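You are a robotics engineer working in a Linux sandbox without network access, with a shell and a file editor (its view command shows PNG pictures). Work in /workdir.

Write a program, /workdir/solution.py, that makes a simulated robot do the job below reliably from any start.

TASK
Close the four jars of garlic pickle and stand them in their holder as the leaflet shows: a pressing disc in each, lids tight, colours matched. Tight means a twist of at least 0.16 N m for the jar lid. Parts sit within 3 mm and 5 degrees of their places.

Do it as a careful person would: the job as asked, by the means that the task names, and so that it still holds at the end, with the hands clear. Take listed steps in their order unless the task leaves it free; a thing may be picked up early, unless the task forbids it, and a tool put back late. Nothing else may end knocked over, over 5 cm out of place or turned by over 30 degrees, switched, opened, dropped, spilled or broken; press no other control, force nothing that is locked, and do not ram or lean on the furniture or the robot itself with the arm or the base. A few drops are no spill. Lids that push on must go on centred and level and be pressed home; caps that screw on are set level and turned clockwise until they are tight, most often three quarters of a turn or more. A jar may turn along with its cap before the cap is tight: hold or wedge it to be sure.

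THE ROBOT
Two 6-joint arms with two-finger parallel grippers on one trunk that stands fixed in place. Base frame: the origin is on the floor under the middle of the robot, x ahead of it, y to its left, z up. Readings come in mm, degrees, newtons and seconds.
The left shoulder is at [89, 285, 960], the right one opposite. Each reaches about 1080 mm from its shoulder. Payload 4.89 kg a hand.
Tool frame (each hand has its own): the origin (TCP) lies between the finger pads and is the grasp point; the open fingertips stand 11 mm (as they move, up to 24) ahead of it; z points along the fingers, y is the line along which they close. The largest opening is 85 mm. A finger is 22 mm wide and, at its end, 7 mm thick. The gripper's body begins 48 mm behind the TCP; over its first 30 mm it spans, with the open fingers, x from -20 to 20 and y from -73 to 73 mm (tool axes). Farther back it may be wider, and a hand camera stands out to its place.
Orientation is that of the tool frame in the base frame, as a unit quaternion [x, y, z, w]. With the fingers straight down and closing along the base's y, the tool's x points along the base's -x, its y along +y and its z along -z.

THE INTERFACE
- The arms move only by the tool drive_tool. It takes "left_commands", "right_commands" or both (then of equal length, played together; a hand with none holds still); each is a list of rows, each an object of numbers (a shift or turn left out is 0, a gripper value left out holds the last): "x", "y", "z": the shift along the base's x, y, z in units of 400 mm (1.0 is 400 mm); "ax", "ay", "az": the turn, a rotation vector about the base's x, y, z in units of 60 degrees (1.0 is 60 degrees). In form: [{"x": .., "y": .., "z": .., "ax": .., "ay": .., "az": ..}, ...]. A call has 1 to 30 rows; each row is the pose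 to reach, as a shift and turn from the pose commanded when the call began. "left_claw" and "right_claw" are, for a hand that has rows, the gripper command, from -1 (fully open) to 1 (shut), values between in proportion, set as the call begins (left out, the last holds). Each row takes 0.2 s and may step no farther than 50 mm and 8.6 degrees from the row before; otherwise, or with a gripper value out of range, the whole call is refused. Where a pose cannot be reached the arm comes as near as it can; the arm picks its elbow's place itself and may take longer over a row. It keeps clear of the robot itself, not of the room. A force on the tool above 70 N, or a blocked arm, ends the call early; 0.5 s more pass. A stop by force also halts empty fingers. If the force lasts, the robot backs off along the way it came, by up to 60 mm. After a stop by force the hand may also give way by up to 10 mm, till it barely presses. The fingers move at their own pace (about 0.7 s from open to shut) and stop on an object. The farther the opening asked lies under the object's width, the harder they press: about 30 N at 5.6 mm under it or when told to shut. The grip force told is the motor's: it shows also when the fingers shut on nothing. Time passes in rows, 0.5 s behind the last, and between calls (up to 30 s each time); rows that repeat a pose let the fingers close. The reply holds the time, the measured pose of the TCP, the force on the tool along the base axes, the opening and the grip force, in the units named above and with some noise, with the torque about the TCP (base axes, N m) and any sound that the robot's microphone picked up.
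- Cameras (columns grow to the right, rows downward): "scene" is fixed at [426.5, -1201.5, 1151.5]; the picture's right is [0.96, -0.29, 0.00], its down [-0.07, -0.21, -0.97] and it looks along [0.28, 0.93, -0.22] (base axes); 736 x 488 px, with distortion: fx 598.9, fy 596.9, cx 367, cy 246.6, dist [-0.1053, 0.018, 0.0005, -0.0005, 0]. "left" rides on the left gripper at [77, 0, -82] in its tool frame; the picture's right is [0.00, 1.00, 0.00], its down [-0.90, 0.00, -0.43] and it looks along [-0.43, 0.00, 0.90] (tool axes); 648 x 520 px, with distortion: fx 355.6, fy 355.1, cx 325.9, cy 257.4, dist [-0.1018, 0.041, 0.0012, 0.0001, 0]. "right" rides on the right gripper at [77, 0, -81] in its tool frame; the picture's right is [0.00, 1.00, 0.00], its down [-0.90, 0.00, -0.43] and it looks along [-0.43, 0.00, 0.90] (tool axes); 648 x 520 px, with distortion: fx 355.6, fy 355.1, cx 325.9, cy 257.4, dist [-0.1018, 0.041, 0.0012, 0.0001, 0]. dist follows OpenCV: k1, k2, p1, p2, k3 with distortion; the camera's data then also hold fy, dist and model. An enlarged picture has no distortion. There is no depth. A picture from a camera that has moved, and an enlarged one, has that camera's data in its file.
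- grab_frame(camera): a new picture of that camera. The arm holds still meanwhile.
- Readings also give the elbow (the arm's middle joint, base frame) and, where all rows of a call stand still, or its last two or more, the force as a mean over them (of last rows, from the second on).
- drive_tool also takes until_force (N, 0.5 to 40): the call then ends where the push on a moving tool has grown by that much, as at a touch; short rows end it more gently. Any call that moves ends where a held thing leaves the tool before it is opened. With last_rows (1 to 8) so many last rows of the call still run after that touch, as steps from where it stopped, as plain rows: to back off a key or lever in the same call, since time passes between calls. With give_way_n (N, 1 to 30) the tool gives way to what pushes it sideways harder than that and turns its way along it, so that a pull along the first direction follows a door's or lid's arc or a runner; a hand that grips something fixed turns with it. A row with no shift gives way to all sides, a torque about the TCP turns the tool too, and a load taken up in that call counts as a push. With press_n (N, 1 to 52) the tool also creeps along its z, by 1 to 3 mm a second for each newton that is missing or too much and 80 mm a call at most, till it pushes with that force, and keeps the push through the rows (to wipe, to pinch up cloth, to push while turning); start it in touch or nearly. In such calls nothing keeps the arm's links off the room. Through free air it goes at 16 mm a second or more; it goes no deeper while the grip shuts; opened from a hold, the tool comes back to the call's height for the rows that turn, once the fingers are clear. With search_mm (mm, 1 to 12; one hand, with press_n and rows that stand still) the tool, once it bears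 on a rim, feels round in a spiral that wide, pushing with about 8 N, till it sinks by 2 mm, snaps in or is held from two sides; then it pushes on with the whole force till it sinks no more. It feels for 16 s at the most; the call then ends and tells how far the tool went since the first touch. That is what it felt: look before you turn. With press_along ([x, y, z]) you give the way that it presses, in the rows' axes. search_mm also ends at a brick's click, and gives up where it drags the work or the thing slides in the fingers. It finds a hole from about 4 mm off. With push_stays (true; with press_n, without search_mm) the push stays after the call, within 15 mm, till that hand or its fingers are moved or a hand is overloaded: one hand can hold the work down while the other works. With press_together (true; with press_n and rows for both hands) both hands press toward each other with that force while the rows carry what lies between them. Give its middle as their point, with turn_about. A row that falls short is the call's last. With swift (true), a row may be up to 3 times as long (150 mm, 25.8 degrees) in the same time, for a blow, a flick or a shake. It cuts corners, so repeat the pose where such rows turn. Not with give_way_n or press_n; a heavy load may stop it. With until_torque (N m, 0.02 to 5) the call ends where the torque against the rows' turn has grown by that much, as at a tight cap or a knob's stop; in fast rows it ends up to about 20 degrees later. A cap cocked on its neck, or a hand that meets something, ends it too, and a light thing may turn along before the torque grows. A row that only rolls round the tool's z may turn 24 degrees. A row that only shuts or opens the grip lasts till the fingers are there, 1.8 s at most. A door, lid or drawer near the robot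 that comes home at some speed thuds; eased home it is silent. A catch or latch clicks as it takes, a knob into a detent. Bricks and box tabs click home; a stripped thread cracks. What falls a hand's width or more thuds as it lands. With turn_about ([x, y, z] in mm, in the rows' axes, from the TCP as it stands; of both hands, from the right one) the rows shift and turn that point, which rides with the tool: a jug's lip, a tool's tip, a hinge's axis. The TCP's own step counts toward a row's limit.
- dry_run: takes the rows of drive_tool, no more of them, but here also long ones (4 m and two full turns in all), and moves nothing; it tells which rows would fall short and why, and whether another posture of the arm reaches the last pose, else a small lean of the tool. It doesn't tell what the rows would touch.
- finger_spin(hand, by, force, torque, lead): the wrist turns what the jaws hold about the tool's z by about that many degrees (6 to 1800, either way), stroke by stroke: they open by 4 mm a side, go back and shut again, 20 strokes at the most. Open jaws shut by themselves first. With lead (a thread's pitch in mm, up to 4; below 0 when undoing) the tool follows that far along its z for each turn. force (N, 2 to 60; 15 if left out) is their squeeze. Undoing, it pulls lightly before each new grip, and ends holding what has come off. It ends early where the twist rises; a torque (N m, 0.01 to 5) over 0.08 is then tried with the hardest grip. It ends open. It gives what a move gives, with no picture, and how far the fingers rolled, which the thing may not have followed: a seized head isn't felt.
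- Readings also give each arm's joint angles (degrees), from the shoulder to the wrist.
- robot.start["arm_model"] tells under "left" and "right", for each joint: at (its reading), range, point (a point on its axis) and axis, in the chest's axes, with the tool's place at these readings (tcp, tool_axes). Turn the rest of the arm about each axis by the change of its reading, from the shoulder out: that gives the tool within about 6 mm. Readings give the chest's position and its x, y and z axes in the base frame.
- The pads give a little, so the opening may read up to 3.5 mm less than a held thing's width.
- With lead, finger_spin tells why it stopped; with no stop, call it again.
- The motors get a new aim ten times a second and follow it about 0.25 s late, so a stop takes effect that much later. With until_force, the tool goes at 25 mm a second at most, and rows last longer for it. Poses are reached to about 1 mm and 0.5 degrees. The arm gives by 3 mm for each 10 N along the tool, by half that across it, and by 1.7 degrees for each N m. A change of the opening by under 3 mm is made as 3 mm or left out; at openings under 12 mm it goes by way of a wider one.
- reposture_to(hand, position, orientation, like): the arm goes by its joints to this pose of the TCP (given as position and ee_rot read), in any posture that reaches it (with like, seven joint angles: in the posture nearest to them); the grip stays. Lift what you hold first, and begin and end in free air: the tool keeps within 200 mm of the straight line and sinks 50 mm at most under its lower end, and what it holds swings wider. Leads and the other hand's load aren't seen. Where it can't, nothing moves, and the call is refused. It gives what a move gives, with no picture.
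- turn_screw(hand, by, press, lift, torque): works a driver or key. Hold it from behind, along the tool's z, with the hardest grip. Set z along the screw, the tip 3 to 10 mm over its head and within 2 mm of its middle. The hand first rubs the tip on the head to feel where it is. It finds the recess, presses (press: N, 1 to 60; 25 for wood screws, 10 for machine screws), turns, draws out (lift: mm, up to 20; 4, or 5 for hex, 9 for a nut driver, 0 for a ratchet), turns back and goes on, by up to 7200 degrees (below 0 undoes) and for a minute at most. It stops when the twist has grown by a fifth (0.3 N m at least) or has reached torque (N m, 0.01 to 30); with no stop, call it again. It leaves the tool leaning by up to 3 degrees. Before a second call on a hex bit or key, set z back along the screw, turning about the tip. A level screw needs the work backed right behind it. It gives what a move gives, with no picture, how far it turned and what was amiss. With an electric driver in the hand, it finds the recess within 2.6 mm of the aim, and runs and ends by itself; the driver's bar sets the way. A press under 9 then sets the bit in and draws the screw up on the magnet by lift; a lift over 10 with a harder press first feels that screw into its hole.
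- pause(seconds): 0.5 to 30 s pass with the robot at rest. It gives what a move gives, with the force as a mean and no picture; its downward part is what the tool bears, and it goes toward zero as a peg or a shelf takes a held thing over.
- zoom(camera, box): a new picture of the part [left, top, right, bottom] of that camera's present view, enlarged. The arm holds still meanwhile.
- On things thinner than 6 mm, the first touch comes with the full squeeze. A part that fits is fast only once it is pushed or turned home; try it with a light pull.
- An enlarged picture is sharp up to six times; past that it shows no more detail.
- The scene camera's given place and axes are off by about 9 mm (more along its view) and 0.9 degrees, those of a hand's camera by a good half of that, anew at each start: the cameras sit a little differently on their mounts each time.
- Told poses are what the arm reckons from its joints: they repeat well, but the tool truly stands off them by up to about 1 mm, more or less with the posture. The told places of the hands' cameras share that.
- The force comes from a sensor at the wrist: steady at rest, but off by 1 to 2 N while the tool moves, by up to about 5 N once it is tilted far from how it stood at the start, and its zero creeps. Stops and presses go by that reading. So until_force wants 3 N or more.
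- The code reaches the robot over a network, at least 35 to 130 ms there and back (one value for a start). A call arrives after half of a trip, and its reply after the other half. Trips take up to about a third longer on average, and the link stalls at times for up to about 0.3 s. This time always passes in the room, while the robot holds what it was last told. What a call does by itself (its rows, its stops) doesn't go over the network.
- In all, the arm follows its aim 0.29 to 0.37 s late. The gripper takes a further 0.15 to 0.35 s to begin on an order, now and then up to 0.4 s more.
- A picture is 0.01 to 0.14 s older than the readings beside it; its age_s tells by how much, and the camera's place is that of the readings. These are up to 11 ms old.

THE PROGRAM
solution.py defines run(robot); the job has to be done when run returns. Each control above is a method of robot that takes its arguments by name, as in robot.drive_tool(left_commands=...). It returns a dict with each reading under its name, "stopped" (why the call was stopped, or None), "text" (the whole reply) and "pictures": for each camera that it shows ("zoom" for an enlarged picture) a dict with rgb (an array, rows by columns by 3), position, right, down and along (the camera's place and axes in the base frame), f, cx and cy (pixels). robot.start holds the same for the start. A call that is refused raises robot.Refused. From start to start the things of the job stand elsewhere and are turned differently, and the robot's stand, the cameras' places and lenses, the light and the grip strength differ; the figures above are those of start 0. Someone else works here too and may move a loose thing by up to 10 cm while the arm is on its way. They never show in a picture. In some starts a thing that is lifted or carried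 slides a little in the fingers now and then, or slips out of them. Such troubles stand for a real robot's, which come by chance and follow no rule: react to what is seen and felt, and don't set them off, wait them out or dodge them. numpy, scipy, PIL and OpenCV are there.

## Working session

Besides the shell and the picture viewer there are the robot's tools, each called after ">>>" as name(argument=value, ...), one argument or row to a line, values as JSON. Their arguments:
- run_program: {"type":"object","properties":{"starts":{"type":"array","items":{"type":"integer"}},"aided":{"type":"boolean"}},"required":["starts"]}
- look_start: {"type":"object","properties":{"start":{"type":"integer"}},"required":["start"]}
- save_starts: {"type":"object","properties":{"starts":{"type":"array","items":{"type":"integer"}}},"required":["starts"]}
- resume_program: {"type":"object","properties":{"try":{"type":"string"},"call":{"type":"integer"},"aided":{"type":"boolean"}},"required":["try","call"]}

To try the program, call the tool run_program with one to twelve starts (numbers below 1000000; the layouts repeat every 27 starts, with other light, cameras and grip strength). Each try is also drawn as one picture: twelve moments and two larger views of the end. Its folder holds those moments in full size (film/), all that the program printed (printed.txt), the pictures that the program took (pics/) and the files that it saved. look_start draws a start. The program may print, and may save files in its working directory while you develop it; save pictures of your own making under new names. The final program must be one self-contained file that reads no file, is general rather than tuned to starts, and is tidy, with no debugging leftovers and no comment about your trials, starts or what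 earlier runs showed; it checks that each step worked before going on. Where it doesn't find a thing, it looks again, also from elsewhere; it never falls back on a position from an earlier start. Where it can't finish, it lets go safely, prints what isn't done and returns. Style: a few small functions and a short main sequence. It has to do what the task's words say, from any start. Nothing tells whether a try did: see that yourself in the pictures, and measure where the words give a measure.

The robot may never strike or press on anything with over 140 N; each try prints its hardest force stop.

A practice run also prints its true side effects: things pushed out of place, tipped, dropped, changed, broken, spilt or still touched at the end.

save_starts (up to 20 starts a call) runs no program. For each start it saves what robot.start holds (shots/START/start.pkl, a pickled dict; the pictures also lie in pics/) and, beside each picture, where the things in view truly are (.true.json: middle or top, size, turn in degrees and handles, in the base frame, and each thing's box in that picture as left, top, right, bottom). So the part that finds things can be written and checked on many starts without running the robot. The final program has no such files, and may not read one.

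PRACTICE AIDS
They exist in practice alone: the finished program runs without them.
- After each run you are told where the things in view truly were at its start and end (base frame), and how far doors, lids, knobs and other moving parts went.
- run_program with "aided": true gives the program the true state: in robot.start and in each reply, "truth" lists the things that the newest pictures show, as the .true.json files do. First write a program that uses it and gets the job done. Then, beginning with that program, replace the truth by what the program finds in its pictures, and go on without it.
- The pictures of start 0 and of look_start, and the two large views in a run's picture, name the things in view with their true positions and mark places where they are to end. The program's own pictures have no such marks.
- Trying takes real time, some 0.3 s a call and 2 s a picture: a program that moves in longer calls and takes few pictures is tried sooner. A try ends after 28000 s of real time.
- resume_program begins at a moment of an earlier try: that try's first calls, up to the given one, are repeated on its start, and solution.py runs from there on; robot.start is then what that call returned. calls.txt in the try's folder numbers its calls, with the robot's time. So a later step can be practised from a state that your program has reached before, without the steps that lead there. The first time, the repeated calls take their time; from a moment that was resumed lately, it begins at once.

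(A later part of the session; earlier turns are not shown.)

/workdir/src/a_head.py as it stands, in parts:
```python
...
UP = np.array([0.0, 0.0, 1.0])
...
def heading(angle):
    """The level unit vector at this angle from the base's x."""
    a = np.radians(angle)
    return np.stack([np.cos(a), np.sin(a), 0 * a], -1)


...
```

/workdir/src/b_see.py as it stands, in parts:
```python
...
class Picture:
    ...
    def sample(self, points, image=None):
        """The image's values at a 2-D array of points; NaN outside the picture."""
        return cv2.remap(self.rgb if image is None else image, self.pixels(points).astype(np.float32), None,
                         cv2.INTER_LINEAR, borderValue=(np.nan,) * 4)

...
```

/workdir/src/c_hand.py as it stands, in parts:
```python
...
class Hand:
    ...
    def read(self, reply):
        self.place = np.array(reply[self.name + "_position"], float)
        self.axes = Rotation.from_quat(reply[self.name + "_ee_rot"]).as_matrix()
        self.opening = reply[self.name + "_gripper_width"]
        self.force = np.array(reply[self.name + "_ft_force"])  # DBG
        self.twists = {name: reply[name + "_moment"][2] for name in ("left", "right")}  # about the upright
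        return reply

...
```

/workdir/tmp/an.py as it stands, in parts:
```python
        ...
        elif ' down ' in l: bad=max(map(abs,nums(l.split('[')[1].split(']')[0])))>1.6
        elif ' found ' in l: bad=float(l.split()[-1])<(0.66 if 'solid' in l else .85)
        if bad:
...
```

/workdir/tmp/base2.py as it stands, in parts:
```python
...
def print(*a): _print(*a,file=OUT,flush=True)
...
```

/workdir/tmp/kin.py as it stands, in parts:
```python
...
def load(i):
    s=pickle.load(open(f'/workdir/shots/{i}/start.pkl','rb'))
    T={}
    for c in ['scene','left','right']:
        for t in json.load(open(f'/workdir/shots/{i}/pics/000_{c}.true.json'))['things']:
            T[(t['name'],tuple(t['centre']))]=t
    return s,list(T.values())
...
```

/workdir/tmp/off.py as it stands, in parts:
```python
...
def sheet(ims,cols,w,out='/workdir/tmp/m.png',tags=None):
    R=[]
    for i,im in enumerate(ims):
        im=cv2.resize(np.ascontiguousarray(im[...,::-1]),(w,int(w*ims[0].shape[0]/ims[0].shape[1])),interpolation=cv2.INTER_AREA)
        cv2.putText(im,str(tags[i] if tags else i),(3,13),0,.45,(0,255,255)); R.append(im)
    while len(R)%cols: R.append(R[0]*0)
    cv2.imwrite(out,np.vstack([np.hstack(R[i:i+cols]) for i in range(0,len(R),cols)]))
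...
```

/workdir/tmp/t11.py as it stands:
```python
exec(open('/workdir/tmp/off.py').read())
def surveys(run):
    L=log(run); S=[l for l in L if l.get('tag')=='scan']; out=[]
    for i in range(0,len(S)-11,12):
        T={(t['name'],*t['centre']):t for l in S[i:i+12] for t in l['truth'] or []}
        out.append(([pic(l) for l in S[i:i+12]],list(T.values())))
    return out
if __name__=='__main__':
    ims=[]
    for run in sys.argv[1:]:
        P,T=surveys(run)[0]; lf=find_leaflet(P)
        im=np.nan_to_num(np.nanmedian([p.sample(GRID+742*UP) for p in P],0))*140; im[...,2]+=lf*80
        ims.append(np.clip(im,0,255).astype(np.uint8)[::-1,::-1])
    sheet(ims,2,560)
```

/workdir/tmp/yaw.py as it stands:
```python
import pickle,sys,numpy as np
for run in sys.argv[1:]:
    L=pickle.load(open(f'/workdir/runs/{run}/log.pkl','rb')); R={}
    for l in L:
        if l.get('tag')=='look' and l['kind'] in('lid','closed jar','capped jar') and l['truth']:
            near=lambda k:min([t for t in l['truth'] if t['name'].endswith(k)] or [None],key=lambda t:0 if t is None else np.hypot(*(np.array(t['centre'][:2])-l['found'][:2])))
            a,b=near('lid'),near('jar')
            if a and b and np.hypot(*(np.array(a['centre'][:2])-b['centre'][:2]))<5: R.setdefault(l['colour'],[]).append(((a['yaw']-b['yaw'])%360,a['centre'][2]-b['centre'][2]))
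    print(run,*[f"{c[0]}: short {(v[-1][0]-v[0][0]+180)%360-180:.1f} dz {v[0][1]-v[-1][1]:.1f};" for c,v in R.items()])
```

>>> run_program(
  starts=[2,5,8,10,11,12,14,15,16,17,20,21],
  aided=true,
)

```text
start 2: the program ran to its end; ended at 1385 s after 804 calls; force stops 0; side effects: none; picture: runs/023_start2/film.png
truly, at the start (base frame, mm): wooden jar holder middle [888.0, 54.0, 752.0], turned -108.0 degrees; pickle jar middle [863.0, -151.0, 779.0], turned -105.0 degrees; pressing disc middle [789.0, -327.0, 749.0], turned -77.0 degrees; pickle jar middle [766.0, 264.0, 779.0], turned -66.0 degrees; pressing disc middle [783.0, 423.0, 749.0], turned -67.0 degrees; pickle jar middle [875.0, 291.0, 779.0], turned -99.0 degrees; pressing disc middle [972.0, -303.0, 749.0], turned -106.0 degrees; pickle jar middle [751.0, -254.0, 779.0], turned -100.0 degrees; pressing disc middle [904.0, 469.0, 749.0], turned -124.0 degrees; jar lid middle [950.0, 256.0, 747.0], turned -98.0 degrees; jar lid middle [848.0, -238.0, 747.0], turned -107.0 degrees; jar lid middle [985.0, -172.0, 747.0], turned -110.0 degrees; jar lid middle [957.0, 347.0, 747.0], turned -114.0 degrees
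truly, at the end (base frame, mm): wooden jar holder middle [882.0, 51.0, 752.0], turned -112.0 degrees; pickle jar middle [931.0, 147.0, 785.0], turned -115.0 degrees; pressing disc middle [848.0, -50.0, 815.0], turned -77.0 degrees; pickle jar middle [903.0, 81.0, 785.0], turned -112.0 degrees; pickle jar middle [876.0, 15.0, 785.0], turned -139.0 degrees; pressing disc middle [875.0, 15.0, 815.0], turned -107.0 degrees; pickle jar middle [848.0, -51.0, 785.0], turned -106.0 degrees; pressing disc middle [903.0, 81.0, 815.0], turned -95.0 degrees; jar lid middle [931.0, 147.0, 822.0], turned -102.0 degrees; jar lid middle [903.0, 81.0, 822.0], turned -110.0 degrees; jar lid middle [876.0, 15.0, 822.0], turned -112.0 degrees; jar lid middle [848.0, -51.0, 822.0], turned -131.0 degrees

start 5: the program ran to its end; ended at 1401 s after 864 calls; force stops 0; side effects: none; picture: runs/023_start5/film.png
truly, at the start (base frame, mm): wooden jar holder middle [838.0, 58.0, 752.0], turned -99.0 degrees; pickle jar middle [773.0, -177.0, 779.0], turned -143.0 degrees; pressing disc middle [791.0, -335.0, 749.0], turned -120.0 degrees; pickle jar middle [773.0, 291.0, 779.0], turned -70.0 degrees; pressing disc middle [774.0, 397.0, 749.0], turned -108.0 degrees; pickle jar middle [869.0, 299.0, 779.0], turned -104.0 degrees; pressing disc middle [931.0, -342.0, 749.0], turned -86.0 degrees; pickle jar middle [869.0, -252.0, 779.0], turned -86.0 degrees; pressing disc middle [901.0, 415.0, 749.0], turned -91.0 degrees; jar lid middle [953.0, 255.0, 747.0], turned -90.0 degrees; jar lid middle [866.0, -155.0, 747.0], turned -53.0 degrees; jar lid middle [971.0, -174.0, 747.0], turned -75.0 degrees; jar lid middle [992.0, 375.0, 747.0], turned -72.0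 degrees
truly, at the end (base frame, mm): wooden jar holder middle [836.0, 60.0, 752.0], turned -97.0 degrees; pickle jar middle [856.0, 167.0, 785.0], turned -134.0 degrees; pressing disc middle [840.0, 23.0, 815.0], turned -120.0 degrees; pickle jar middle [848.0, 95.0, 785.0], turned -100.0 degrees; pressing disc middle [848.0, 95.0, 815.0], turned -105.0 degrees; pickle jar middle [840.0, 23.0, 785.0], turned -135.0 degrees; pressing disc middle [833.0, -49.0, 815.0], turned -80.0 degrees; pickle jar middle [832.0, -49.0, 785.0], turned -88.0 degrees; pressing disc middle [856.0, 168.0, 815.0], turned -82.0 degrees; jar lid middle [856.0, 167.0, 822.0], turned -80.0 degrees; jar lid middle [848.0, 95.0, 822.0], turned -55.0 degrees; jar lid middle [840.0, 23.0, 822.0], turned -75.0 degrees; jar lid middle [832.0, -49.0, 822.0], turned -73.0 degrees

start 8: the program ran to its end; ended at 1275 s after 769 calls; force stops 0; side effects: none; picture: runs/023_start8/film.png
truly, at the start (base frame, mm): wooden jar holder middle [850.0, 53.0, 752.0], turned -107.0 degrees; pickle jar middle [763.0, -165.0, 779.0], turned -123.0 degrees; pressing disc middle [802.0, -346.0, 749.0], turned -82.0 degrees; pickle jar middle [784.0, 319.0, 779.0], turned -83.0 degrees; pressing disc middle [779.0, 408.0, 749.0], turned -68.0 degrees; pickle jar middle [861.0, 260.0, 779.0], turned -90.0 degrees; pressing disc middle [811.0, -289.0, 749.0], turned -77.0 degrees; pickle jar middle [847.0, -182.0, 779.0], turned -86.0 degrees; pressing disc middle [972.0, 384.0, 749.0], turned -116.0 degrees; jar lid middle [952.0, 266.0, 747.0], turned -96.0 degrees; jar lid middle [1054.0, -213.0, 747.0], turned -82.0 degrees; jar lid middle [972.0, -172.0, 747.0], turned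 -108.0 degrees; jar lid middle [881.0, 347.0, 747.0], turned -69.0 degrees
truly, at the end (base frame, mm): wooden jar holder middle [843.0, 53.0, 752.0], turned -113.0 degrees; pickle jar middle [892.0, 148.0, 785.0], turned -125.0 degrees; pickle jar middle [865.0, 83.0, 785.0], turned -127.0 degrees; pressing disc middle [893.0, 148.0, 815.0], turned -64.0 degrees; pickle jar middle [837.0, 17.0, 785.0], turned -131.0 degrees; pressing disc middle [837.0, 16.0, 815.0], turned -86.0 degrees; pickle jar middle [809.0, -49.0, 785.0], turned -90.0 degrees; pressing disc middle [864.0, 81.0, 815.0], turned -129.0 degrees; jar lid middle [892.0, 148.0, 822.0], turned -105.0 degrees; jar lid middle [865.0, 83.0, 822.0], turned -85.0 degrees; jar lid middle [837.0, 17.0, 822.0], turned -117.0 degrees; jar lid middle [809.0, -49.0, 822.0], turned -89.0 degrees

start 10: the program ran to its end; ended at 985 s after 661 calls; force stops 0; side effects: none; picture: runs/023_start10/film.png
truly, at the start (base frame, mm): wooden jar holder middle [856.0, 60.0, 752.0], turned -92.0 degrees; pickle jar middle [747.0, -81.0, 779.0], turned -120.0 degrees; pressing disc middle [798.0, -338.0, 749.0], turned -79.0 degrees; pickle jar middle [775.0, 343.0, 779.0], turned -72.0 degrees; pressing disc middle [765.0, 433.0, 749.0], turned -98.0 degrees; pickle jar middle [742.0, 263.0, 779.0], turned -104.0 degrees; pressing disc middle [961.0, -298.0, 749.0], turned -89.0 degrees; pickle jar middle [848.0, -220.0, 779.0], turned -84.0 degrees; pressing disc middle [927.0, 390.0, 749.0], turned -86.0 degrees; jar lid middle [964.0, 237.0, 747.0], turned -68.0 degrees; jar lid middle [937.0, -227.0, 747.0], turned -92.0 degrees; jar lid middle [959.0, -41.0, 747.0], turned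 -121.0 degrees; jar lid middle [1027.0, 354.0, 747.0], turned -83.0 degrees
truly, at the end (base frame, mm): wooden jar holder middle [858.0, 60.0, 752.0], turned -93.0 degrees; pickle jar middle [870.0, 168.0, 785.0], turned -125.0 degrees; pressing disc middle [861.0, -48.0, 815.0], turned -79.0 degrees; pickle jar middle [620.0, -36.0, 766.0], turned -36.0 degrees; pressing disc middle [870.0, 170.0, 815.0], turned -101.0 degrees; pickle jar middle [864.0, 25.0, 785.0], turned -129.0 degrees; pressing disc middle [864.0, 25.0, 815.0], turned -89.0 degrees; pickle jar middle [860.0, -48.0, 785.0], turned -86.0 degrees; pressing disc middle [601.0, -60.0, 764.0], turned -37.0 degrees; jar lid middle [870.0, 168.0, 822.0], turned -68.0 degrees; jar lid middle [598.0, -65.0, 766.0], turned -36.0 degrees; jar lid middle [864.0, 25.0, 826.0], turned -113.0 degrees; jar lid middle [860.0, -48.0, 826.0], turned -102.0 degrees
Stopped, because the yellow closed jar is not where it should be. Not done:
stand jar (yellow), tighten (green), stand jar (green), tighten (blue), stand jar (blue)

start 11: the program ran to its end; ended at 255 s after 181 calls; force stops 0; side effects: none; picture: runs/023_start11/film.png
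truly, at the start (base frame, mm): wooden jar holder middle [855.0, 57.0, 752.0], turned -91.0 degrees; pickle jar middle [763.0, -171.0, 779.0], turned -100.0 degrees; pressing disc middle [761.0, -339.0, 749.0], turned -75.0 degrees; pickle jar middle [739.0, 274.0, 779.0], turned -97.0 degrees; pressing disc middle [819.0, 365.0, 749.0], turned -89.0 degrees; pickle jar middle [734.0, 163.0, 779.0], turned -57.0 degrees; pressing disc middle [1017.0, -231.0, 749.0], turned -125.0 degrees; pickle jar middle [773.0, -264.0, 779.0], turned -97.0 degrees; pressing disc middle [949.0, 467.0, 749.0], turned -99.0 degrees; jar lid middle [959.0, 232.0, 747.0], turned -88.0 degrees; jar lid middle [884.0, -245.0, 747.0], turned -105.0 degrees; jar lid middle [992.0, -111.0, 747.0], turned -90.0 degrees; jar lid middle [943.0, 338.0, 747.0], turned -85.0 degrees
truly, at the end (base frame, mm): wooden jar holder middle [856.0, 56.0, 752.0], turned -90.0 degrees; pickle jar middle [831.0, -207.0, 766.0], turned 58.0 degrees; pressing disc middle [761.0, -339.0, 749.0], turned -75.0 degrees; pickle jar middle [739.0, 274.0, 779.0], turned -97.0 degrees; pressing disc middle [819.0, 365.0, 749.0], turned -89.0 degrees; pickle jar middle [734.0, 163.0, 779.0], turned -57.0 degrees; pressing disc middle [1017.0, -231.0, 749.0], turned -125.0 degrees; pickle jar middle [773.0, -264.0, 779.0], turned -97.0 degrees; pressing disc middle [949.0, 467.0, 749.0], turned -99.0 degrees; jar lid middle [959.0, 232.0, 747.0], turned -88.0 degrees; jar lid middle [884.0, -245.0, 747.0], turned -105.0 degrees; jar lid middle [992.0, -111.0, 747.0], turned -90.0 degrees; jar lid middle [943.0, 338.0, 747.0], turned -85.0 degrees
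Stopped, because the red jar is not where it should be. Not done:
stand jar (red), stand jar (yellow), stand jar (green), stand jar (blue), add disc (red), add disc (yellow), add disc (green), add disc (blue), add lid (red), add lid (yellow), add lid (green), add lid (blue), tighten (red), stand jar (red), tighten (yellow), stand jar (yellow), tighten (green), stand jar (green), tighten (blue), stand jar (blue)

start 12: the program ran to its end; ended at 1261 s after 761 calls; force stops 0; side effects: none; picture: runs/023_start12/film.png
truly, at the start (base frame, mm): wooden jar holder middle [872.0, 58.0, 752.0], turned -111.0 degrees; pickle jar middle [843.0, -151.0, 779.0], turned -118.0 degrees; pressing disc middle [780.0, -300.0, 749.0], turned -90.0 degrees; pickle jar middle [858.0, 359.0, 779.0], turned -82.0 degrees; pressing disc middle [724.0, 349.0, 749.0], turned -112.0 degrees; pickle jar middle [849.0, 263.0, 779.0], turned -87.0 degrees; pressing disc middle [979.0, -247.0, 749.0], turned -121.0 degrees; pickle jar middle [792.0, -237.0, 779.0], turned -95.0 degrees; pressing disc middle [852.0, 469.0, 749.0], turned -55.0 degrees; jar lid middle [958.0, 268.0, 747.0], turned -80.0 degrees; jar lid middle [876.0, -239.0, 747.0], turned -66.0 degrees; jar lid middle [1010.0, -154.0, 747.0], turned -89.0 degrees; jar lid middle [969.0, 359.0, 747.0], turned -81.0 degrees
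truly, at the end (base frame, mm): wooden jar holder middle [870.0, 59.0, 752.0], turned -114.0 degrees; pickle jar middle [921.0, 154.0, 785.0], turned -111.0 degrees; pressing disc middle [834.0, -44.0, 815.0], turned -90.0 degrees; pickle jar middle [893.0, 88.0, 785.0], turned -123.0 degrees; pickle jar middle [862.0, 22.0, 785.0], turned -126.0 degrees; pickle jar middle [834.0, -44.0, 785.0], turned -95.0 degrees; jar lid middle [921.0, 154.0, 822.0], turned -69.0 degrees; jar lid middle [893.0, 88.0, 822.0], turned -68.0 degrees; jar lid middle [862.0, 22.0, 822.0], turned -88.0 degrees; jar lid middle [834.0, -44.0, 822.0], turned -96.0 degrees

start 14: the program ran to its end; ended at 842 s after 524 calls; force stops 0; side effects: none; picture: runs/023_start14/film.png
truly, at the start (base frame, mm): wooden jar holder middle [892.0, 45.0, 752.0], turned -98.0 degrees; pickle jar middle [777.0, -181.0, 779.0], turned -116.0 degrees; pressing disc middle [761.0, -300.0, 749.0], turned -60.0 degrees; pickle jar middle [761.0, 283.0, 779.0], turned -130.0 degrees; pressing disc middle [790.0, 368.0, 749.0], turned -84.0 degrees; pickle jar middle [747.0, 186.0, 779.0], turned -114.0 degrees; pressing disc middle [877.0, -319.0, 749.0], turned -53.0 degrees; pickle jar middle [860.0, -206.0, 779.0], turned -86.0 degrees; pressing disc middle [911.0, 397.0, 749.0], turned -109.0 degrees; jar lid middle [871.0, 308.0, 747.0], turned -103.0 degrees; jar lid middle [992.0, -267.0, 747.0], turned -86.0 degrees; jar lid middle [956.0, -175.0, 747.0], turned -67.0 degrees; jar lid middle [950.0, 256.0, 747.0], turned -69.0 degrees
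truly, at the end (base frame, mm): wooden jar holder middle [903.0, 43.0, 752.0], turned -106.0 degrees; pickle jar middle [857.0, 171.0, 777.0], turned 160.0 degrees; pressing disc middle [901.0, 6.0, 815.0], turned -61.0 degrees; pickle jar middle [919.0, 75.0, 785.0], turned -157.0 degrees; pressing disc middle [919.0, 75.0, 815.0], turned -86.0 degrees; pickle jar middle [900.0, 6.0, 785.0], turned -151.0 degrees; pressing disc middle [880.0, -63.0, 815.0], turned -49.0 degrees; pickle jar middle [881.0, -63.0, 785.0], turned -88.0 degrees; pressing disc middle [885.0, 169.0, 785.0], turned -143.0 degrees; jar lid middle [891.0, 169.0, 789.0], turned -153.0 degrees; jar lid middle [919.0, 75.0, 826.0], turned -89.0 degrees; jar lid middle [900.0, 6.0, 826.0], turned -69.0 degrees; jar lid middle [881.0, -63.0, 826.0], turned -73.0 degrees
Stopped, because the red closed jar is not where it should be. Not done:
stand jar (red), tighten (yellow), stand jar (yellow), tighten (green), stand jar (green), tighten (blue), stand jar (blue)

start 15: the program ran to its end; ended at 1185 s after 730 calls; force stops 0; side effects: none; picture: runs/023_start15/film.png
truly, at the start (base frame, mm): wooden jar holder middle [874.0, 60.0, 752.0], turned -75.0 degrees; pickle jar middle [789.0, -148.0, 779.0], turned -125.0 degrees; pressing disc middle [858.0, -368.0, 749.0], turned -72.0 degrees; pickle jar middle [837.0, 351.0, 779.0], turned -97.0 degrees; pressing disc middle [915.0, 336.0, 749.0], turned -83.0 degrees; pickle jar middle [742.0, 133.0, 779.0], turned -85.0 degrees; pressing disc middle [965.0, -329.0, 749.0], turned -106.0 degrees; pickle jar middle [756.0, -254.0, 779.0], turned -80.0 degrees; pressing disc middle [972.0, 347.0, 749.0],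 turned -87.0 degrees; jar lid middle [906.0, 276.0, 747.0], turned -91.0 degrees; jar lid middle [893.0, -228.0, 747.0], turned -95.0 degrees; jar lid middle [901.0, -144.0, 747.0], turned -89.0 degrees; jar lid middle [1006.0, 275.0, 747.0], turned -70.0 degrees
truly, at the end (base frame, mm): wooden jar holder middle [874.0, 60.0, 752.0], turned -75.0 degrees; pickle jar middle [853.0, 167.0, 785.0], turned -127.0 degrees; pressing disc middle [910.0, -41.0, 815.0], turned -74.0 degrees; pickle jar middle [871.0, 97.0, 785.0], turned -105.0 degrees; pressing disc middle [871.0, 97.0, 815.0], turned -83.0 degrees; pickle jar middle [890.0, 28.0, 785.0], turned -96.0 degrees; pressing disc middle [890.0, 28.0, 815.0], turned -108.0 degrees; pickle jar middle [910.0, -42.0, 785.0], turned -66.0 degrees; pressing disc middle [854.0, 167.0, 815.0], turned -88.0 degrees; jar lid middle [853.0, 167.0, 822.0], turned -92.0 degrees; jar lid middle [871.0, 97.0, 822.0], turned -96.0 degrees; jar lid middle [890.0, 28.0, 822.0], turned -84.0 degrees; jar lid middle [910.0, -42.0, 822.0], turned -71.0 degrees

start 16: the program ran to its end; ended at 1171 s after 727 calls; force stops 0; side effects: none; picture: runs/023_start16/film.png
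truly, at the start (base frame, mm): wooden jar holder middle [861.0, 51.0, 752.0], turned -100.0 degrees; pickle jar middle [840.0, -157.0, 779.0], turned -104.0 degrees; pressing disc middle [872.0, -325.0, 749.0], turned -96.0 degrees; pickle jar middle [854.0, 352.0, 779.0], turned -83.0 degrees; pressing disc middle [758.0, 403.0, 749.0], turned -113.0 degrees; pickle jar middle [820.0, 259.0, 779.0], turned -89.0 degrees; pressing disc middle [808.0, -346.0, 749.0], turned -107.0 degrees; pickle jar middle [737.0, -197.0, 779.0], turned -107.0 degrees; pressing disc middle [824.0, 432.0, 749.0], turned -57.0 degrees; jar lid middle [956.0, 266.0, 747.0], turned -113.0 degrees; jar lid middle [1035.0, -193.0, 747.0], turned -120.0 degrees; jar lid middle [933.0, -186.0, 747.0], turned -121.0 degrees; jar lid middle [976.0, 349.0, 747.0], turned -90.0 degrees
truly, at the end (base frame, mm): wooden jar holder middle [862.0, 50.0, 752.0], turned -100.0 degrees; pickle jar middle [889.0, 155.0, 785.0], turned -97.0 degrees; pressing disc middle [864.0, 13.0, 815.0], turned -93.0 degrees; pickle jar middle [876.0, 83.0, 785.0], turned -115.0 degrees; pressing disc middle [876.0, 84.0, 815.0], turned -113.0 degrees; pickle jar middle [864.0, 13.0, 785.0], turned -120.0 degrees; pressing disc middle [853.0, -58.0, 815.0], turned -106.0 degrees; pickle jar middle [852.0, -58.0, 785.0], turned -107.0 degrees; pressing disc middle [889.0, 154.0, 815.0], turned -50.0 degrees; jar lid middle [889.0, 155.0, 822.0], turned -106.0 degrees; jar lid middle [876.0, 83.0, 822.0], turned -105.0 degrees; jar lid middle [864.0, 13.0, 822.0], turned -122.0 degrees; jar lid middle [852.0, -58.0, 822.0], turned -91.0 degrees

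start 17: the program ran to its end; ended at 1278 s after 736 calls; force stops 0; side effects: none; picture: runs/023_start17/film.png
truly, at the start (base frame, mm): wooden jar holder middle [905.0, 58.0, 752.0], turned -82.0 degrees; pickle jar middle [776.0, -79.0, 779.0], turned -88.0 degrees; pressing disc middle [879.0, -250.0, 749.0], turned -61.0 degrees; pickle jar middle [807.0, 355.0, 779.0], turned -100.0 degrees; pressing disc middle [721.0, 341.0, 749.0], turned -58.0 degrees; pickle jar middle [845.0, 266.0, 779.0], turned -63.0 degrees; pressing disc middle [919.0, -370.0, 749.0], turned -55.0 degrees; pickle jar middle [778.0, -221.0, 779.0], turned -51.0 degrees; pressing disc middle [916.0, 468.0, 749.0], turned -78.0 degrees; jar lid middle [928.0, 254.0, 747.0], turned -89.0 degrees; jar lid middle [869.0, -172.0, 747.0], turned -84.0 degrees; jar lid middle [961.0, -175.0, 747.0], turned -126.0 degrees; jar lid middle [947.0, 347.0, 747.0], turned -81.0 degrees
truly, at the end (base frame, mm): wooden jar holder middle [903.0, 56.0, 752.0], turned -85.0 degrees; pickle jar middle [909.0, 92.0, 785.0], turned -116.0 degrees; pressing disc middle [909.0, 93.0, 815.0], turned -59.0 degrees; pickle jar middle [914.0, 20.0, 785.0], turned -80.0 degrees; pickle jar middle [922.0, -51.0, 785.0], turned -40.0 degrees; pressing disc middle [900.0, 164.0, 815.0], turned -81.0 degrees; jar lid middle [901.0, 163.0, 822.0], turned -77.0 degrees; jar lid middle [914.0, 20.0, 822.0], turned -129.0 degrees; jar lid middle [922.0, -51.0, 822.0], turned -85.0 degrees

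start 20: the program ran to its end; ended at 654 s after 446 calls; force stops 0; side effects: none; picture: runs/023_start20/film.png
truly, at the start (base frame, mm): wooden jar holder middle [869.0, 53.0, 752.0], turned -86.0 degrees; pickle jar middle [828.0, -164.0, 779.0], turned -101.0 degrees; pressing disc middle [739.0, -310.0, 749.0], turned -77.0 degrees; pickle jar middle [863.0, 349.0, 779.0], turned -94.0 degrees; pressing disc middle [793.0, 450.0, 749.0], turned -70.0 degrees; pickle jar middle [779.0, 265.0, 779.0], turned -72.0 degrees; pressing disc middle [989.0, -349.0, 749.0], turned -60.0 degrees; pickle jar middle [830.0, -255.0, 779.0], turned -66.0 degrees; pressing disc middle [937.0, 390.0, 749.0], turned -68.0 degrees; jar lid middle [859.0, 269.0, 747.0], turned -92.0 degrees; jar lid middle [929.0, -239.0, 747.0], turned -77.0 degrees; jar lid middle [978.0, -81.0, 747.0], turned -67.0 degrees; jar lid middle [954.0, 260.0, 747.0], turned -66.0 degrees
truly, at the end (base frame, mm): wooden jar holder middle [868.0, 57.0, 752.0], turned -85.0 degrees; pickle jar middle [867.0, 166.0, 785.0], turned -105.0 degrees; pressing disc middle [879.0, 21.0, 815.0], turned -77.0 degrees; pickle jar middle [873.0, 94.0, 785.0], turned -109.0 degrees; pressing disc middle [868.0, 165.0, 815.0], turned -73.0 degrees; pickle jar middle [879.0, 21.0, 785.0], turned -88.0 degrees; pressing disc middle [885.0, -50.0, 815.0], turned -60.0 degrees; pickle jar middle [884.0, -50.0, 785.0], turned -58.0 degrees; pressing disc middle [873.0, 95.0, 815.0], turned -68.0 degrees; jar lid middle [870.0, 173.0, 827.0], turned -88.0 degrees; jar lid middle [873.0, 94.0, 826.0], turned -77.0 degrees; jar lid middle [977.0, -80.0, 747.0], turned -68.0 degrees
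Stopped, because the green jar is not where it should be. Not done:
add lid (green), add lid (blue), tighten (red), stand jar (red), tighten (yellow), stand jar (yellow), tighten (green), stand jar (green), tighten (blue), stand jar (blue)

start 21: the program ran to its end; ended at 1447 s after 861 calls; force stops 0; side effects: none; picture: runs/023_start21/film.png
truly, at the start (base frame, mm): wooden jar holder middle [840.0, 58.0, 752.0], turned -88.0 degrees; pickle jar middle [805.0, -156.0, 779.0], turned -78.0 degrees; pressing disc middle [764.0, -305.0, 749.0], turned -98.0 degrees; pickle jar middle [751.0, 369.0, 779.0], turned -65.0 degrees; pressing disc middle [835.0, 361.0, 749.0], turned -92.0 degrees; pickle jar middle [851.0, 282.0, 779.0], turned -77.0 degrees; pressing disc middle [921.0, -343.0, 749.0], turned -72.0 degrees; pickle jar middle [861.0, -243.0, 779.0], turned -75.0 degrees; pressing disc middle [917.0, 429.0, 749.0], turned -84.0 degrees; jar lid middle [970.0, 222.0, 747.0], turned -114.0 degrees; jar lid middle [972.0, -249.0, 747.0], turned -117.0 degrees; jar lid middle [939.0, -160.0, 747.0], turned -108.0 degrees; jar lid middle [958.0, 329.0, 747.0], turned -73.0 degrees
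truly, at the end (base frame, mm): wooden jar holder middle [845.0, 63.0, 752.0], turned -89.0 degrees; pickle jar middle [852.0, 171.0, 785.0], turned -78.0 degrees; pickle jar middle [853.0, 100.0, 785.0], turned -88.0 degrees; pickle jar middle [854.0, 27.0, 785.0], turned -90.0 degrees; pressing disc middle [854.0, -45.0, 815.0], turned -72.0 degrees; pickle jar middle [855.0, -45.0, 785.0], turned -66.0 degrees; pressing disc middle [853.0, 172.0, 815.0], turned -82.0 degrees; jar lid middle [852.0, 171.0, 822.0], turned -113.0 degrees; jar lid middle [853.0, 100.0, 822.0], turned -123.0 degrees; jar lid middle [854.0, 27.0, 822.0], turned -107.0 degrees; jar lid middle [855.0, -45.0, 822.0], turned -72.0 degrees
```

```bash
cd /workdir; python3 tmp/yaw.py 023_start{2,5,8,12,15,16,17,21}; sed -i "s/^LIM=.*/LIM={'jar':.62,'disc':.7,'lid':.85,'well':.85}/; s/0.66 if 'solid' in l else .85/0.6 if 'solid' in l else .8/" tmp/an.py; python3 tmp/an.py 023_start{10,11,14,20}
```

```text
023_start2 r: short 0.0 dz 4.0; y: short 1.0 dz 4.0; g: short 1.0 dz 4.0; b: short 0.0 dz 4.0;
023_start5 r: short -1.0 dz 4.0; y: short -1.0 dz 4.0; g: short 0.0 dz 4.0; b: short 0.0 dz 4.0;
023_start8 r: short 0.0 dz 4.0; y: short 0.0 dz 4.0; g: short 0.0 dz 4.0; b: short 0.0 dz 4.0;
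023_start12 r: short 0.0 dz 4.0; y: short 0.0 dz 4.0; g: short 1.0 dz 4.0; b: short 0.0 dz 4.0;
023_start15 r: short 0.0 dz 4.0; y: short 1.0 dz 4.0; g: short -1.0 dz 4.0; b: short 0.0 dz 4.0;
023_start16 r: short 0.0 dz 4.0; y: short 0.0 dz 4.0; g: short 0.0 dz 4.0; b: short 0.0 dz 4.0;
023_start17 r: short 0.0 dz 4.0; y: short 0.0 dz 4.0; g: short 0.0 dz 4.0; b: short 0.0 dz 4.0;
023_start21 r: short -1.0 dz 4.0; y: short 0.0 dz 4.0; g: short 0.0 dz 4.0; b: short 0.0 dz 4.0;
##### 023_start10
299 == add_lid red
   324 down red lid [-0.1 0.2 6.2] [ 0.8 -0.5 0.7]
   325 searched {} [0.2 0.1 6. ] [-0.8 0.6 12.2]
   334 ! left call 222 stopped in row 2 (left hand): it sank and bears again, or is held from two sides; the commanded pose is now the measured one {'the
   334 searched {'search_mm': 4} [ 0.2 -2.1 0.5] [1. 0. 1.8]
391 == add_lid blue
   408 ! left call 275 stopped in row 5 (left hand): the held thing left the tool; the commanded pose is now the measured one
   412 SETBACK the left hand did not get there: stopped in row 5 (left hand): the held thing left the tool; the commanded pose is now the measured one
805 == stand_jar yellow
   820 ! left call 526 stopped in row 5 (left hand): the held thing left the tool; the commanded pose is now the measured one
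   823 SETBACK the left hand did not get there: stopped in row 5 (left hand): the held thing left the tool; the commanded pose is now the measured one
823 == stand_jar yellow
   848 found solid [632. -22.] 0.56
   856 look#129 c557 yellow closed jar [625.9 -19.8 740. ] moved [-6.1 2.2 0. ] s 0.57 err [ 5.9 16.2 9. ] tilt 90 yaw -36
   860 SETBACK the yellow closed jar is not where it should be
860 == stand_jar yellow
   895 look#142 c590 yellow closed jar [633.1 -26.4 740. ] moved [ 5.1 -0.4 0. ] s 0.53 err [13.1 9.6 9. ] tilt 90 yaw -36
   899 SETBACK the yellow closed jar is not where it should be
899 == stand_jar yellow
941 == stand_jar yellow
   985 end; calls 661 real 1313
##### 023_start11
0 == stand_jar red
   92 ! right call 56 stopped in row 5 (right hand): the held thing left the tool; the commanded pose is now the measured one {'heard': 'thud'}
   95 SETBACK the right hand did not get there: stopped in row 5 (right hand): the held thing left the tool; the commanded pose is now the measured one
95 == stand_jar red
   134 look#34 c88 red jar [870.3 159.3 746. ] moved [ 4.4 -5.6 0. ] s 0.61 err [136.3 -3.7 6. ] tilt 0 yaw -57
   134 SETBACK the red jar is not where it should be
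134 == stand_jar red
   161 found solid [ 820. -202.] 0.56
   171 look#47 c117 red jar [ 824.3 -191.7 740. ] moved [ 4.3 10.3 0. ] s 0.53 err [-6.7 15.3 6. ] tilt 90 yaw 58
   175 SETBACK the red jar is not where it should be
175 == stand_jar red
   215 look#60 c150 red jar [870.9 160.5 746. ] moved [ 5. -4.4 0. ] s 0.58 err [136.9 -2.5 6. ] tilt 0 yaw -57
   215 SETBACK the red jar is not where it should be
215 == stand_jar red
   252 look#73 c179 red jar [869.9 159.5 746. ] moved [ 4. -5.4 0. ] s 0.60 err [135.9 -3.5 6. ] tilt 0 yaw -57
   252 SETBACK the red jar is not where it should be
   255 end; calls 181 real 321
##### 023_start14
111 == stand_jar yellow
   134 down yellow jar [ 0. -0.1 16.5] [ 1.1 -0.1 -2. ]
   134 held#29 c82 yellow jar [903.3 80. 760.8] moved [-1. 0.8 -1.7] s 0.81 was 0.72 err [-1.7 1. 0.8] tilt 2 yaw -152
   135 searched {} [0.1 0.2 8.8] [ 0.7 0.1 -2.2]
   135 held#30 c84 yellow jar [903.2 80.4 752.4] moved [-1.2 0.9 -2.4] s 0.86 was 0.72 err [-1.8 0.4 0.4] tilt 2 yaw -152
   153 ! left call 85 {'the left tool went since the first touch': [0.0, -0.3, -0.7]}
   153 searched {'search_mm': 4} [ 0.6 -0.4 1.4] [ 1. -3.3 5.8]
188 == stand_jar blue
   209 look#39 c120 blue well [877.9 -62.2 746. ] moved [-7.5 0.6 0. ] s 1.41
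   215 down blue jar [ 0.2 -0.2 15.6] [ 1.3 -0.1 -1.7]
   217 searched {} [-0.1 -0. 15.1] [-3.6 -1.1 9.3]
   217 held#42 c127 blue jar [877.6 -62.4 755. ] moved [-0.9 -0.3 -6.1] s 0.88 was 0.47 err [-1.4 0.6 -0. ] tilt 0 yaw -86
   235 ! right call 128 {'the right tool went since the first touch': [0.3, -0.4, 0.0]}
   235 searched {'search_mm': 4} [ 0.5 -0.4 0.1] [1.9 2.3 6.3]
240 == add_disc red
   260 look#46 c144 red jar [923.2 149. 746. ] moved [ 9.8 -2.9 0. ] s 0.89 err [-0.8 -1. 0. ] tilt 0 yaw -121
448 == add_lid blue
481 == tighten red
651 == stand_jar red
672 == stand_jar red
716 == stand_jar red
753 == stand_jar red
796 == stand_jar red
   842 end; calls 524 real 1127
##### 023_start20
297 == add_lid red
   320 down red lid [0.3 0.6 6.4] [ 0.3 3. -0.1]
   321 searched {} [0.4 0.6 6. ] [-1.4 2.7 11.1]
   338 ! left call 222 {'the left tool went since the first touch': [-1.3, 5.9, -0.1]}
   338 searched {'search_mm': 4} [-0.8 6.5 5.9] [-0.3 2.8 5.6]
   342 look#66 c226 red lid [869.8 172.7 818.7] moved [-0.2 7.9 0. ] s 0.88 err [-0.2 -0.3 11.7] tilt 26 yaw -88
371 == add_lid green
   371 plan 56.3 right [ 86. 54. -180.] [ 54. 54. -180.]
   387 look#74 c257 green jar [879.4 21. 746. ] moved [-0.5 3.1 0. ] s 0.47 err [ 0.4 -0. 0. ] tilt 0 yaw -88
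   400 SETBACK the green jar is not where it should be
400 == add_lid green
   428 plan 56.1 right [ 86. 54. -180.] [ 46. 54. -180.]
   450 look#90 c302 green jar [879.7 20.8 746. ] moved [-1. 2.3 0. ] s 0.45 err [ 0.7 -0.2 0. ] tilt 0 yaw -88
   462 SETBACK the green jar is not where it should be
462 == add_lid green
   491 plan 60.1 right [ 86. 54. -180.] [ 46. 54. -180.]
   512 look#106 c347 green jar [879.9 20.7 746. ] moved [-0.8 2.2 0. ] s 0.46 err [ 0.9 -0.3 0. ] tilt 0 yaw -88
524 == add_lid green
587 == add_lid green
   654 end; calls 446 real 884
```

```bash
cd /workdir; cat > tmp/t20.py <<'E'
exec(open('/workdir/tmp/t11.py').read().split("if __name__")[0])
P,T=surveys('018_start9')[0]
print([t for t in T if t['name']=='leaflet'][:1])
t=[t for t in T if t['name']=='leaflet'][0]
ims=[]
import glob
print(glob.glob('/workdir/pics/*')[:10], len(glob.glob('/workdir/pics/*')))
E
python3 tmp/t20.py; cat tmp/kin.py | head -50; python3 - <<'E'
import pickle
s=pickle.load(open('/workdir/shots/0/start.pkl','rb'))
for k,v in s['arm_model']['left'].items(): print(k,v)
E
grep -A14 '^651 == stand_jar red' runs/023_start14/out.txt | cut -c1-170 | head -9
```

```text
[{'name': 'leaflet', 'centre': [1188.0, 107.0, 873.0], 'size': [420.0, 193.0, 265.0], 'yaw': -88.0, 'tilt': 0, 'foot_top_z': [740.0, 1005.0]}]
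[] 0
import numpy as np, pickle, json
from scipy.spatial.transform import Rotation as Rot
from scipy.optimize import least_squares
def load(i):
    s=pickle.load(open(f'/workdir/shots/{i}/start.pkl','rb'))
    T={}
    for c in ['scene','left','right']:
        for t in json.load(open(f'/workdir/shots/{i}/pics/000_{c}.true.json'))['things']:
            T[(t['name'],tuple(t['centre']))]=t
    return s,list(T.values())
class Arm:
    def __init__(s,st,hand):
        m=st['arm_model'][hand]; idx=[0,1,3,4,5,6]
        s.at=np.array(m['at'])[idx]; s.rng=np.array(m['range'])[idx]
        s.pt=np.array(m['point'])[idx]+st['chest position']; s.ax=np.array(m['axis'])[idx]
        s.ax/=np.linalg.norm(s.ax,axis=1)[:,None]
        s.tcp=np.array(m['tcp'])+st['chest position']; s.R=np.array(m['tool_axes']).T
    def fk(s,q):
        R=np.eye(3); t=np.zeros(3); P=[];A=[]
        for a,p,d in zip(s.ax,s.pt,np.radians(q-s.at)):
            P.append(R@p+t); A.append(R@a)
            r=Rot.from_rotvec(a*d).as_matrix()
            t=t+R@(p-r@p); R=R@r
        return R@s.tcp+t, R@s.R, np.array(P), np.array(A)
    def ik(s,p,R,q0=None):
        q=(s.at if q0 is None else q0).copy()
        for it in range(80):
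            P,Q,pts,ax=s.fk(q)
            e=np.r_[p-P,200*Rot.from_matrix(R@Q.T).as_rotvec()]
            if np.abs(e).max()<.05: return q
            J=np.vstack([np.cross(ax,P-pts).T,200*ax.T])
            d=np.degrees(np.linalg.solve(J.T@J+25*np.eye(6),J.T@e))
            q+=d*min(1,15/np.abs(d).max()); q[2]=max(q[2],2)
        return None
def ori(az,tilt,far):
    # fingers lean toward azimuth az by tilt; camera on far/upper side if far
    R=np.diag([1.,-1,-1]) if far else np.diag([-1.,1,-1])
    return (Rot.from_euler('z',az,degrees=True)*Rot.from_euler('y',-tilt,degrees=True)).as_matrix()@R
at [-12.26, 13.0, 0.0, 83.41, 96.36, 90.0, -12.27]
range [[-170.0, 170.0], [-95.0, 112.0], [0.0, 0.0], [2.0, 164.0], [-66.0, 273.0], [-170.0, 170.0], [-175.0, 175.0]]
point [[60.0, 420.0, 0.0], [89.3, 285.1, 0.0], [89.3, 285.1, 0.0], [154.9, 433.5, 414.1], [535.6, 516.2, 370.3], [562.5, 392.1, 370.3], [660.2, 413.3, 270.3]]
axis [[0.0, 0.0, -1.0], [-0.2123, 0.9772, 0.0], [0.0, 0.0, 0.0], [-0.2123, 0.9772, 0.0], [0.2123, -0.9772, 0.0], [0.9772, 0.2123, -0.0008], [0.0008, 0.0002, 1.0]]
slides [False, False, False, False, False, False, False]
tcp [660.1, 413.2, 128.2]
tool_axes [[-1.0, 0.0002, 0.0008], [0.0002, 1.0, -0.0002], [-0.0008, -0.0002, -1.0]]
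651 == stand_jar red
651 plan -0.7 left [-46.  25. 180.] [-54.  25. 180.]
656 look#92 c385 red closed jar [668.7  30.  740. ] moved [-1.1 -0.1  0. ] s 1.36 err [-0.3  0.   0. ] tilt 0 yaw -106
663 held#93 c389 red closed jar [668.6  29.8 740. ] moved [-0.1 -0.2  0. ] s 1.28 err [-0.4 -0.2  0. ] tilt 0 yaw -106
669   ! left call 392 stopped in row 7 (left hand): the held thing left the tool; the commanded pose is now the measured one {'heard': 'thud'}
672 SETBACK the left hand did not get there: stopped in row 7 (left hand): the held thing left the tool; the commanded pose is now the measured one
672 truth [('holder', 903, 43, 752, -106, 0), ('jar', 857, 171, 777, 160, 70), ('disc', 901, 6, 815, -61, 0), ('jar', 919, 75, 785, -157, 0), ('disc', 919, 75, 815, -86, 
672 == stand_jar red
700 holder [ 910.   42. -106.] [900.   44.2 -97.8]
```

```bash
cd /workdir; cat > tmp/t20.py <<'E'
exec(open('/workdir/tmp/t11.py').read().split("if __name__")[0])
P,T=surveys('018_start9')[0]
t=[t for t in T if t['name']=='leaflet'][0]
a=heading(t['yaw']); n=heading(t['yaw']+90); foot=np.array([*t['centre'][:2],740.])-n*96; up=n*193+265*UP; up/=np.linalg.norm(up)
u,v=np.meshgrid(np.arange(-215,215,.5),np.arange(300,0,-.5)); G=foot+u[...,None]*a+v[...,None]*up
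ims=[np.clip(np.nan_to_num(P[i].sample(G))*140,0,255).astype(np.uint8) for i in (2,)]
sheet(ims,1,900)
E
python3 tmp/t20.py
```

```text
(no output)
```

View /workdir/tmp/m.png

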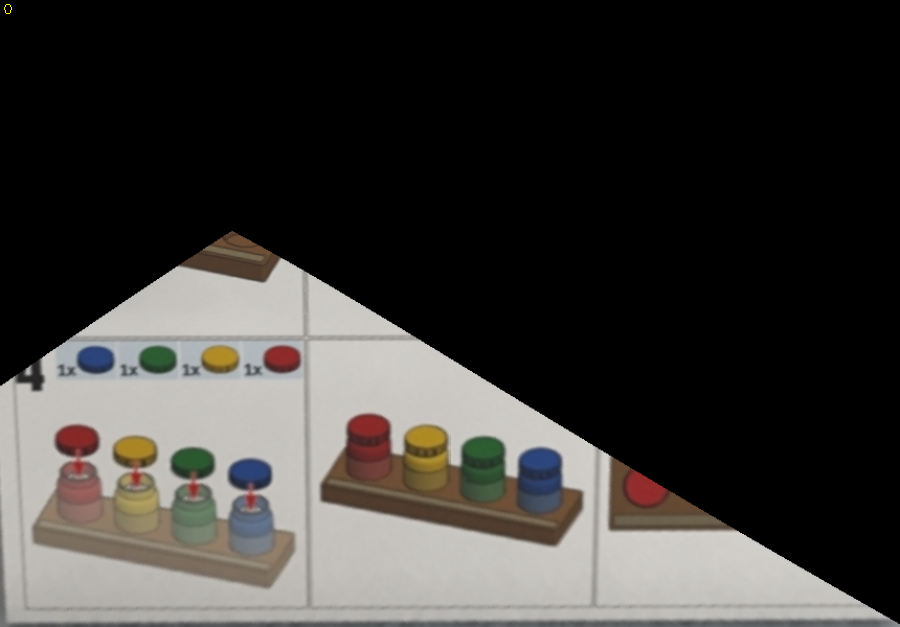

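```bash
cd /workdir; grep -l press_n tmp/*.py; for r in 006 007 008 009 010 011 012 013; do echo "-- $r $(wc -l < runs/${r}_start1/printed.txt) $(grep -c press_n runs/${r}_start1/solution.py) $(grep -c finger_spin runs/${r}_start1/solution.py)"; done; grep -h -n 'press_n\|finger_spin' tmp/e[1-9].py | cut -c1-220
```

```text
tmp/e4.py
tmp/e5.py
tmp/e6.py
tmp/e7.py
-- 006 0 0 0
-- 007 0 1 0
-- 008 0 1 0
-- 009 0 1 0
-- 010 19 1 0
-- 011 0 1 0
-- 012 19 0 0
-- 013 0 0 0
10:            r=orbit(h,C,-24,hold=4,press_n=6 if s<6 else 25,press_along=[0,0,-1],until_torque=.35); tot+=a0-h.a[0]
10:            r=orbit(h,C,-10,step=2,hold=4,press_n=N,press_along=[0,0,-1]); tot+=a0-h.a[0]
14:            r=orbit(h,C,d,step=1.5,hold=5,press_n=N,press_along=[0,0,-1]); tot+=a0-h.a[0]
12:            r=orbit(h,C,d,step=1,hold=2,press_n=N,press_along=[0,0,-1]); tot+=a0-h.a[0]
```

```bash
cd /workdir; cat tmp/e7.py | cut -c1-200; cat runs/010_start1/printed.txt | cut -c1-170; ls runs/009_start1 runs/011_start1; cat runs/011_start1/out.txt 2>/dev/null | cut -c1-170 | head -30
```

```text
def run(robot):
  try:
    h=Hand(robot,'left',[-30,25,180]); 
    h.take(robot.pause(seconds=1)); sh(h,'start')
    C=h.p-tcp_for([0,0,0],h.a,50,11.5,6); print(C); tot=0; g0=h.p.copy()
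    for w in (44,40,36,30,20,5):
        h.grip(w); h.take(robot.pause(seconds=.5)); print(w,h.w,h.g)
    for s,(N,d) in enumerate([(35,-7),(35,-7),(35,7)]):
        h.take(robot.pause(seconds=1)); sh(h,'free'); m0=h.m.copy()
        for k in range(7):
            a0=h.a[0]
            r=orbit(h,C,d,step=1,hold=2,press_n=N,press_along=[0,0,-1]); tot+=a0-h.a[0]
            T=tr(h,C)
            sh(h,f'{N} {tot:.0f} g {h.g} T {h.m[2]-m0[2]+np.cross((h.p-C)/1000,h.f)[2]:.2f} jar {T[-2][2]} lid {T[-1][2]} rel {(T[-1][2]-T[-2][2]+180)%360-180}')
        print(T)
        if s==0: scene_at(robot,C,50)
        h.take(robot.pause(seconds=1)); sh(h,'paused')
        h.move(h.p+N*.5*Z,step=5); sh(h,'relief')
        h.grip(59); sh(h,'open')
        a=[-30 if s==0 else -78,25,180]
        h.move(h.p+5*Z); sh(h,'up'); g=tcp_for(C,a,50,11.5,6); h.move(g,a); h.move(g); h.grip(30); sh(h,'grip')
    h.grip(62); h.move(h.p+50*Z)
  finally: save()
Traceback (most recent call last):
  File "solution.py", line 171, in run
    h.move(g+12*Z,a); h.move(g+5*Z); h.take(robot.pause(seconds=1)); sh(h,'free'); m0=h.m.copy()
                      ~~~~~~^^^^^^^
  File "solution.py", line 78, in move
    r=s.rows(rows,claw,**kw)
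  File "solution.py", line 67, in rows
    return s.take(s.robot.drive_tool(**a,**kw))
                  ~~~~~~~~~~~~~~~~~~^^^^^^^^^^
Refused: row 1 steps farther than a row can; nothing moved
runs/009_start1:
calls.txt
film
film.png
log.pkl
out.txt
pics
printed.txt
solution.py

runs/011_start1:
calls.txt
film
film.png
log.pkl
out.txt
pics
printed.txt
solution.py
start [903.3  15.1 839.5] w 50.1 f [-0.5 -0.2 -0.7] m [-0.02 -0.07 -0.01] az -30.0  
[907.46  12.7  827.53]
44 50.1 18.9
40 50.1 29.5
36 50.1 30.2
30 50.1 29.9
20 50.1 29.6
5 50.1 30.2
free [903.3  15.1 839.5] w 50.1 f [-0.4  0.  -0.7] m [-0.07 -0.08 -0.04] az -30.0  
35 7 g 30.6 T 0.04 jar -111.0 lid -73.0 rel 38.0 [904.8  14.9 827.6] w 49.7 f [-3.7  3.  31.4] m [-0.14  0.    0.  ] az -36.8  
35 13 g 30.3 T 0.27 jar -117.0 lid -79.0 rel 38.0 [905.1  15.7 827.3] w 49.7 f [-3.8  1.2 34.1] m [-0.08  0.19  0.22] az -43.5  
35 21 g 31.1 T 0.18 jar -124.0 lid -86.0 rel 38.0 [905.4  15.7 827.2] w 49.7 f [-1.3  0.9 35.5] m [-0.09  0.2   0.14] az -50.6  
35 27 g 30.8 T 0.28 jar -130.0 lid -93.0 rel 37.0 [905.9  16.2 827.2] w 49.7 f [-2.4  1.4 35.1] m [-0.06  0.06  0.23] az -57.5  
35 35 g 30.8 T 0.25 jar -137.0 lid -100.0 rel 37.0 [906.6  16.6 827. ] w 49.7 f [-3.4  0.1 35.9] m [-0.09  0.11  0.2 ] az -64.7  
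35 42 g 30.9 T 0.24 jar -144.0 lid -107.0 rel 37.0 [907.6  16.9 826.9] w 49.7 f [-3.4  1.2 34.6] m [-0.06  0.04  0.19] az -71.5  
35 49 g 31.1 T 0.27 jar -151.0 lid -114.0 rel 37.0 [908.   17.1 826.9] w 50.1 f [-2.4  2.1 35.9] m [0.09 0.3  0.22] az -78.6  
[('der', [908.0, 48.0, 752.0], -102.0, 0, 764.0), ('jar', [909.0, 11.0, 785.0], -151.0, 0, 825.0), ('lid', [909.0, 11.0, 822.0], -114.0, 0, 829.0)]
paused [908.   17.  826.9] w 50.1 f [-2.1  1.9 35.9] m [0.11 0.27 0.06] az -78.6  
relief [908.1  16.8 827.1] w 49.7 f [ 1.3 -0.7  7.4] m [ 0.04 -0.43  0.06] az -78.6  
open [908.   16.8 827.2] w 59.1 f [-0.9 -1.  -0.6] m [ 0.1  -0.11  0.05] az -78.6  
up [906.   16.6 826.4] w 59.1 f [ 0.  -1.3 -1.1] m [0.11 0.01 0.  ] az -78.6  
grip [903.2  14.8 839.9] w 49.7 f [-1.   0.4 -0.5] m [-0.1  -0.13 -0.06] az -30.0  
free [903.2  14.8 839.9] w 49.7 f [-1.   0.1 -0.6] m [-0.1  -0.12 -0.04] az -30.0  
35 56 g 30.9 T 0.00 jar -151.0 lid -116.0 rel 35.0 [904.5  14.9 828.1] w 49.1 f [-2.7  0.7 29.5] m [-0.21 -0.13 -0.04] az -37.1  
35 62 g 30.9 T 0.23 jar -156.0 lid -123.0 rel 33.0 [904.9  16.1 827.8] w 49.1 f [-5.1  1.8 34.5] m [-0.1  -0.13  0.18] az -43.8  
35 69 g 30.5 T 0.31 jar -163.0 lid -130.0 rel 33.0 [905.4  16.5 827.7] w 49.1 f [-6.6  1.2 36.3] m [-0.01  0.01  0.25] az -50.8  
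35 76 g 30.5 T 0.24 jar -170.0 lid -137.0 rel 33.0 [905.8  16.7 827.8] w 49.1 f [-2.2  0.9 35. ] m [-0.05  0.07  0.19] az -57.9  
35 83 g 31.0 T 0.27 jar -177.0 lid -144.0 rel 33.0 [906.6  17.2 827.5] w 49.1 f [-3.   0.3 34.2] m [-0.12  0.05  0.22] az -64.7  
35 90 g 31.5 T 0.24 jar 177.0 lid -151.0 rel 32.0 [907.4  17.3 827.6] w 49.1 f [-2.8  0.5 35.1] m [-0.11  0.02  0.19] az -71.7  
35 97 g 30.6 T 0.31 jar 170.0 lid -158.0 rel 32.0 [908.2  17.8 827.7] w 49.1 f [-3.5  2.1 35.1] m [0.02 0.22 0.25] az -78.6  
```

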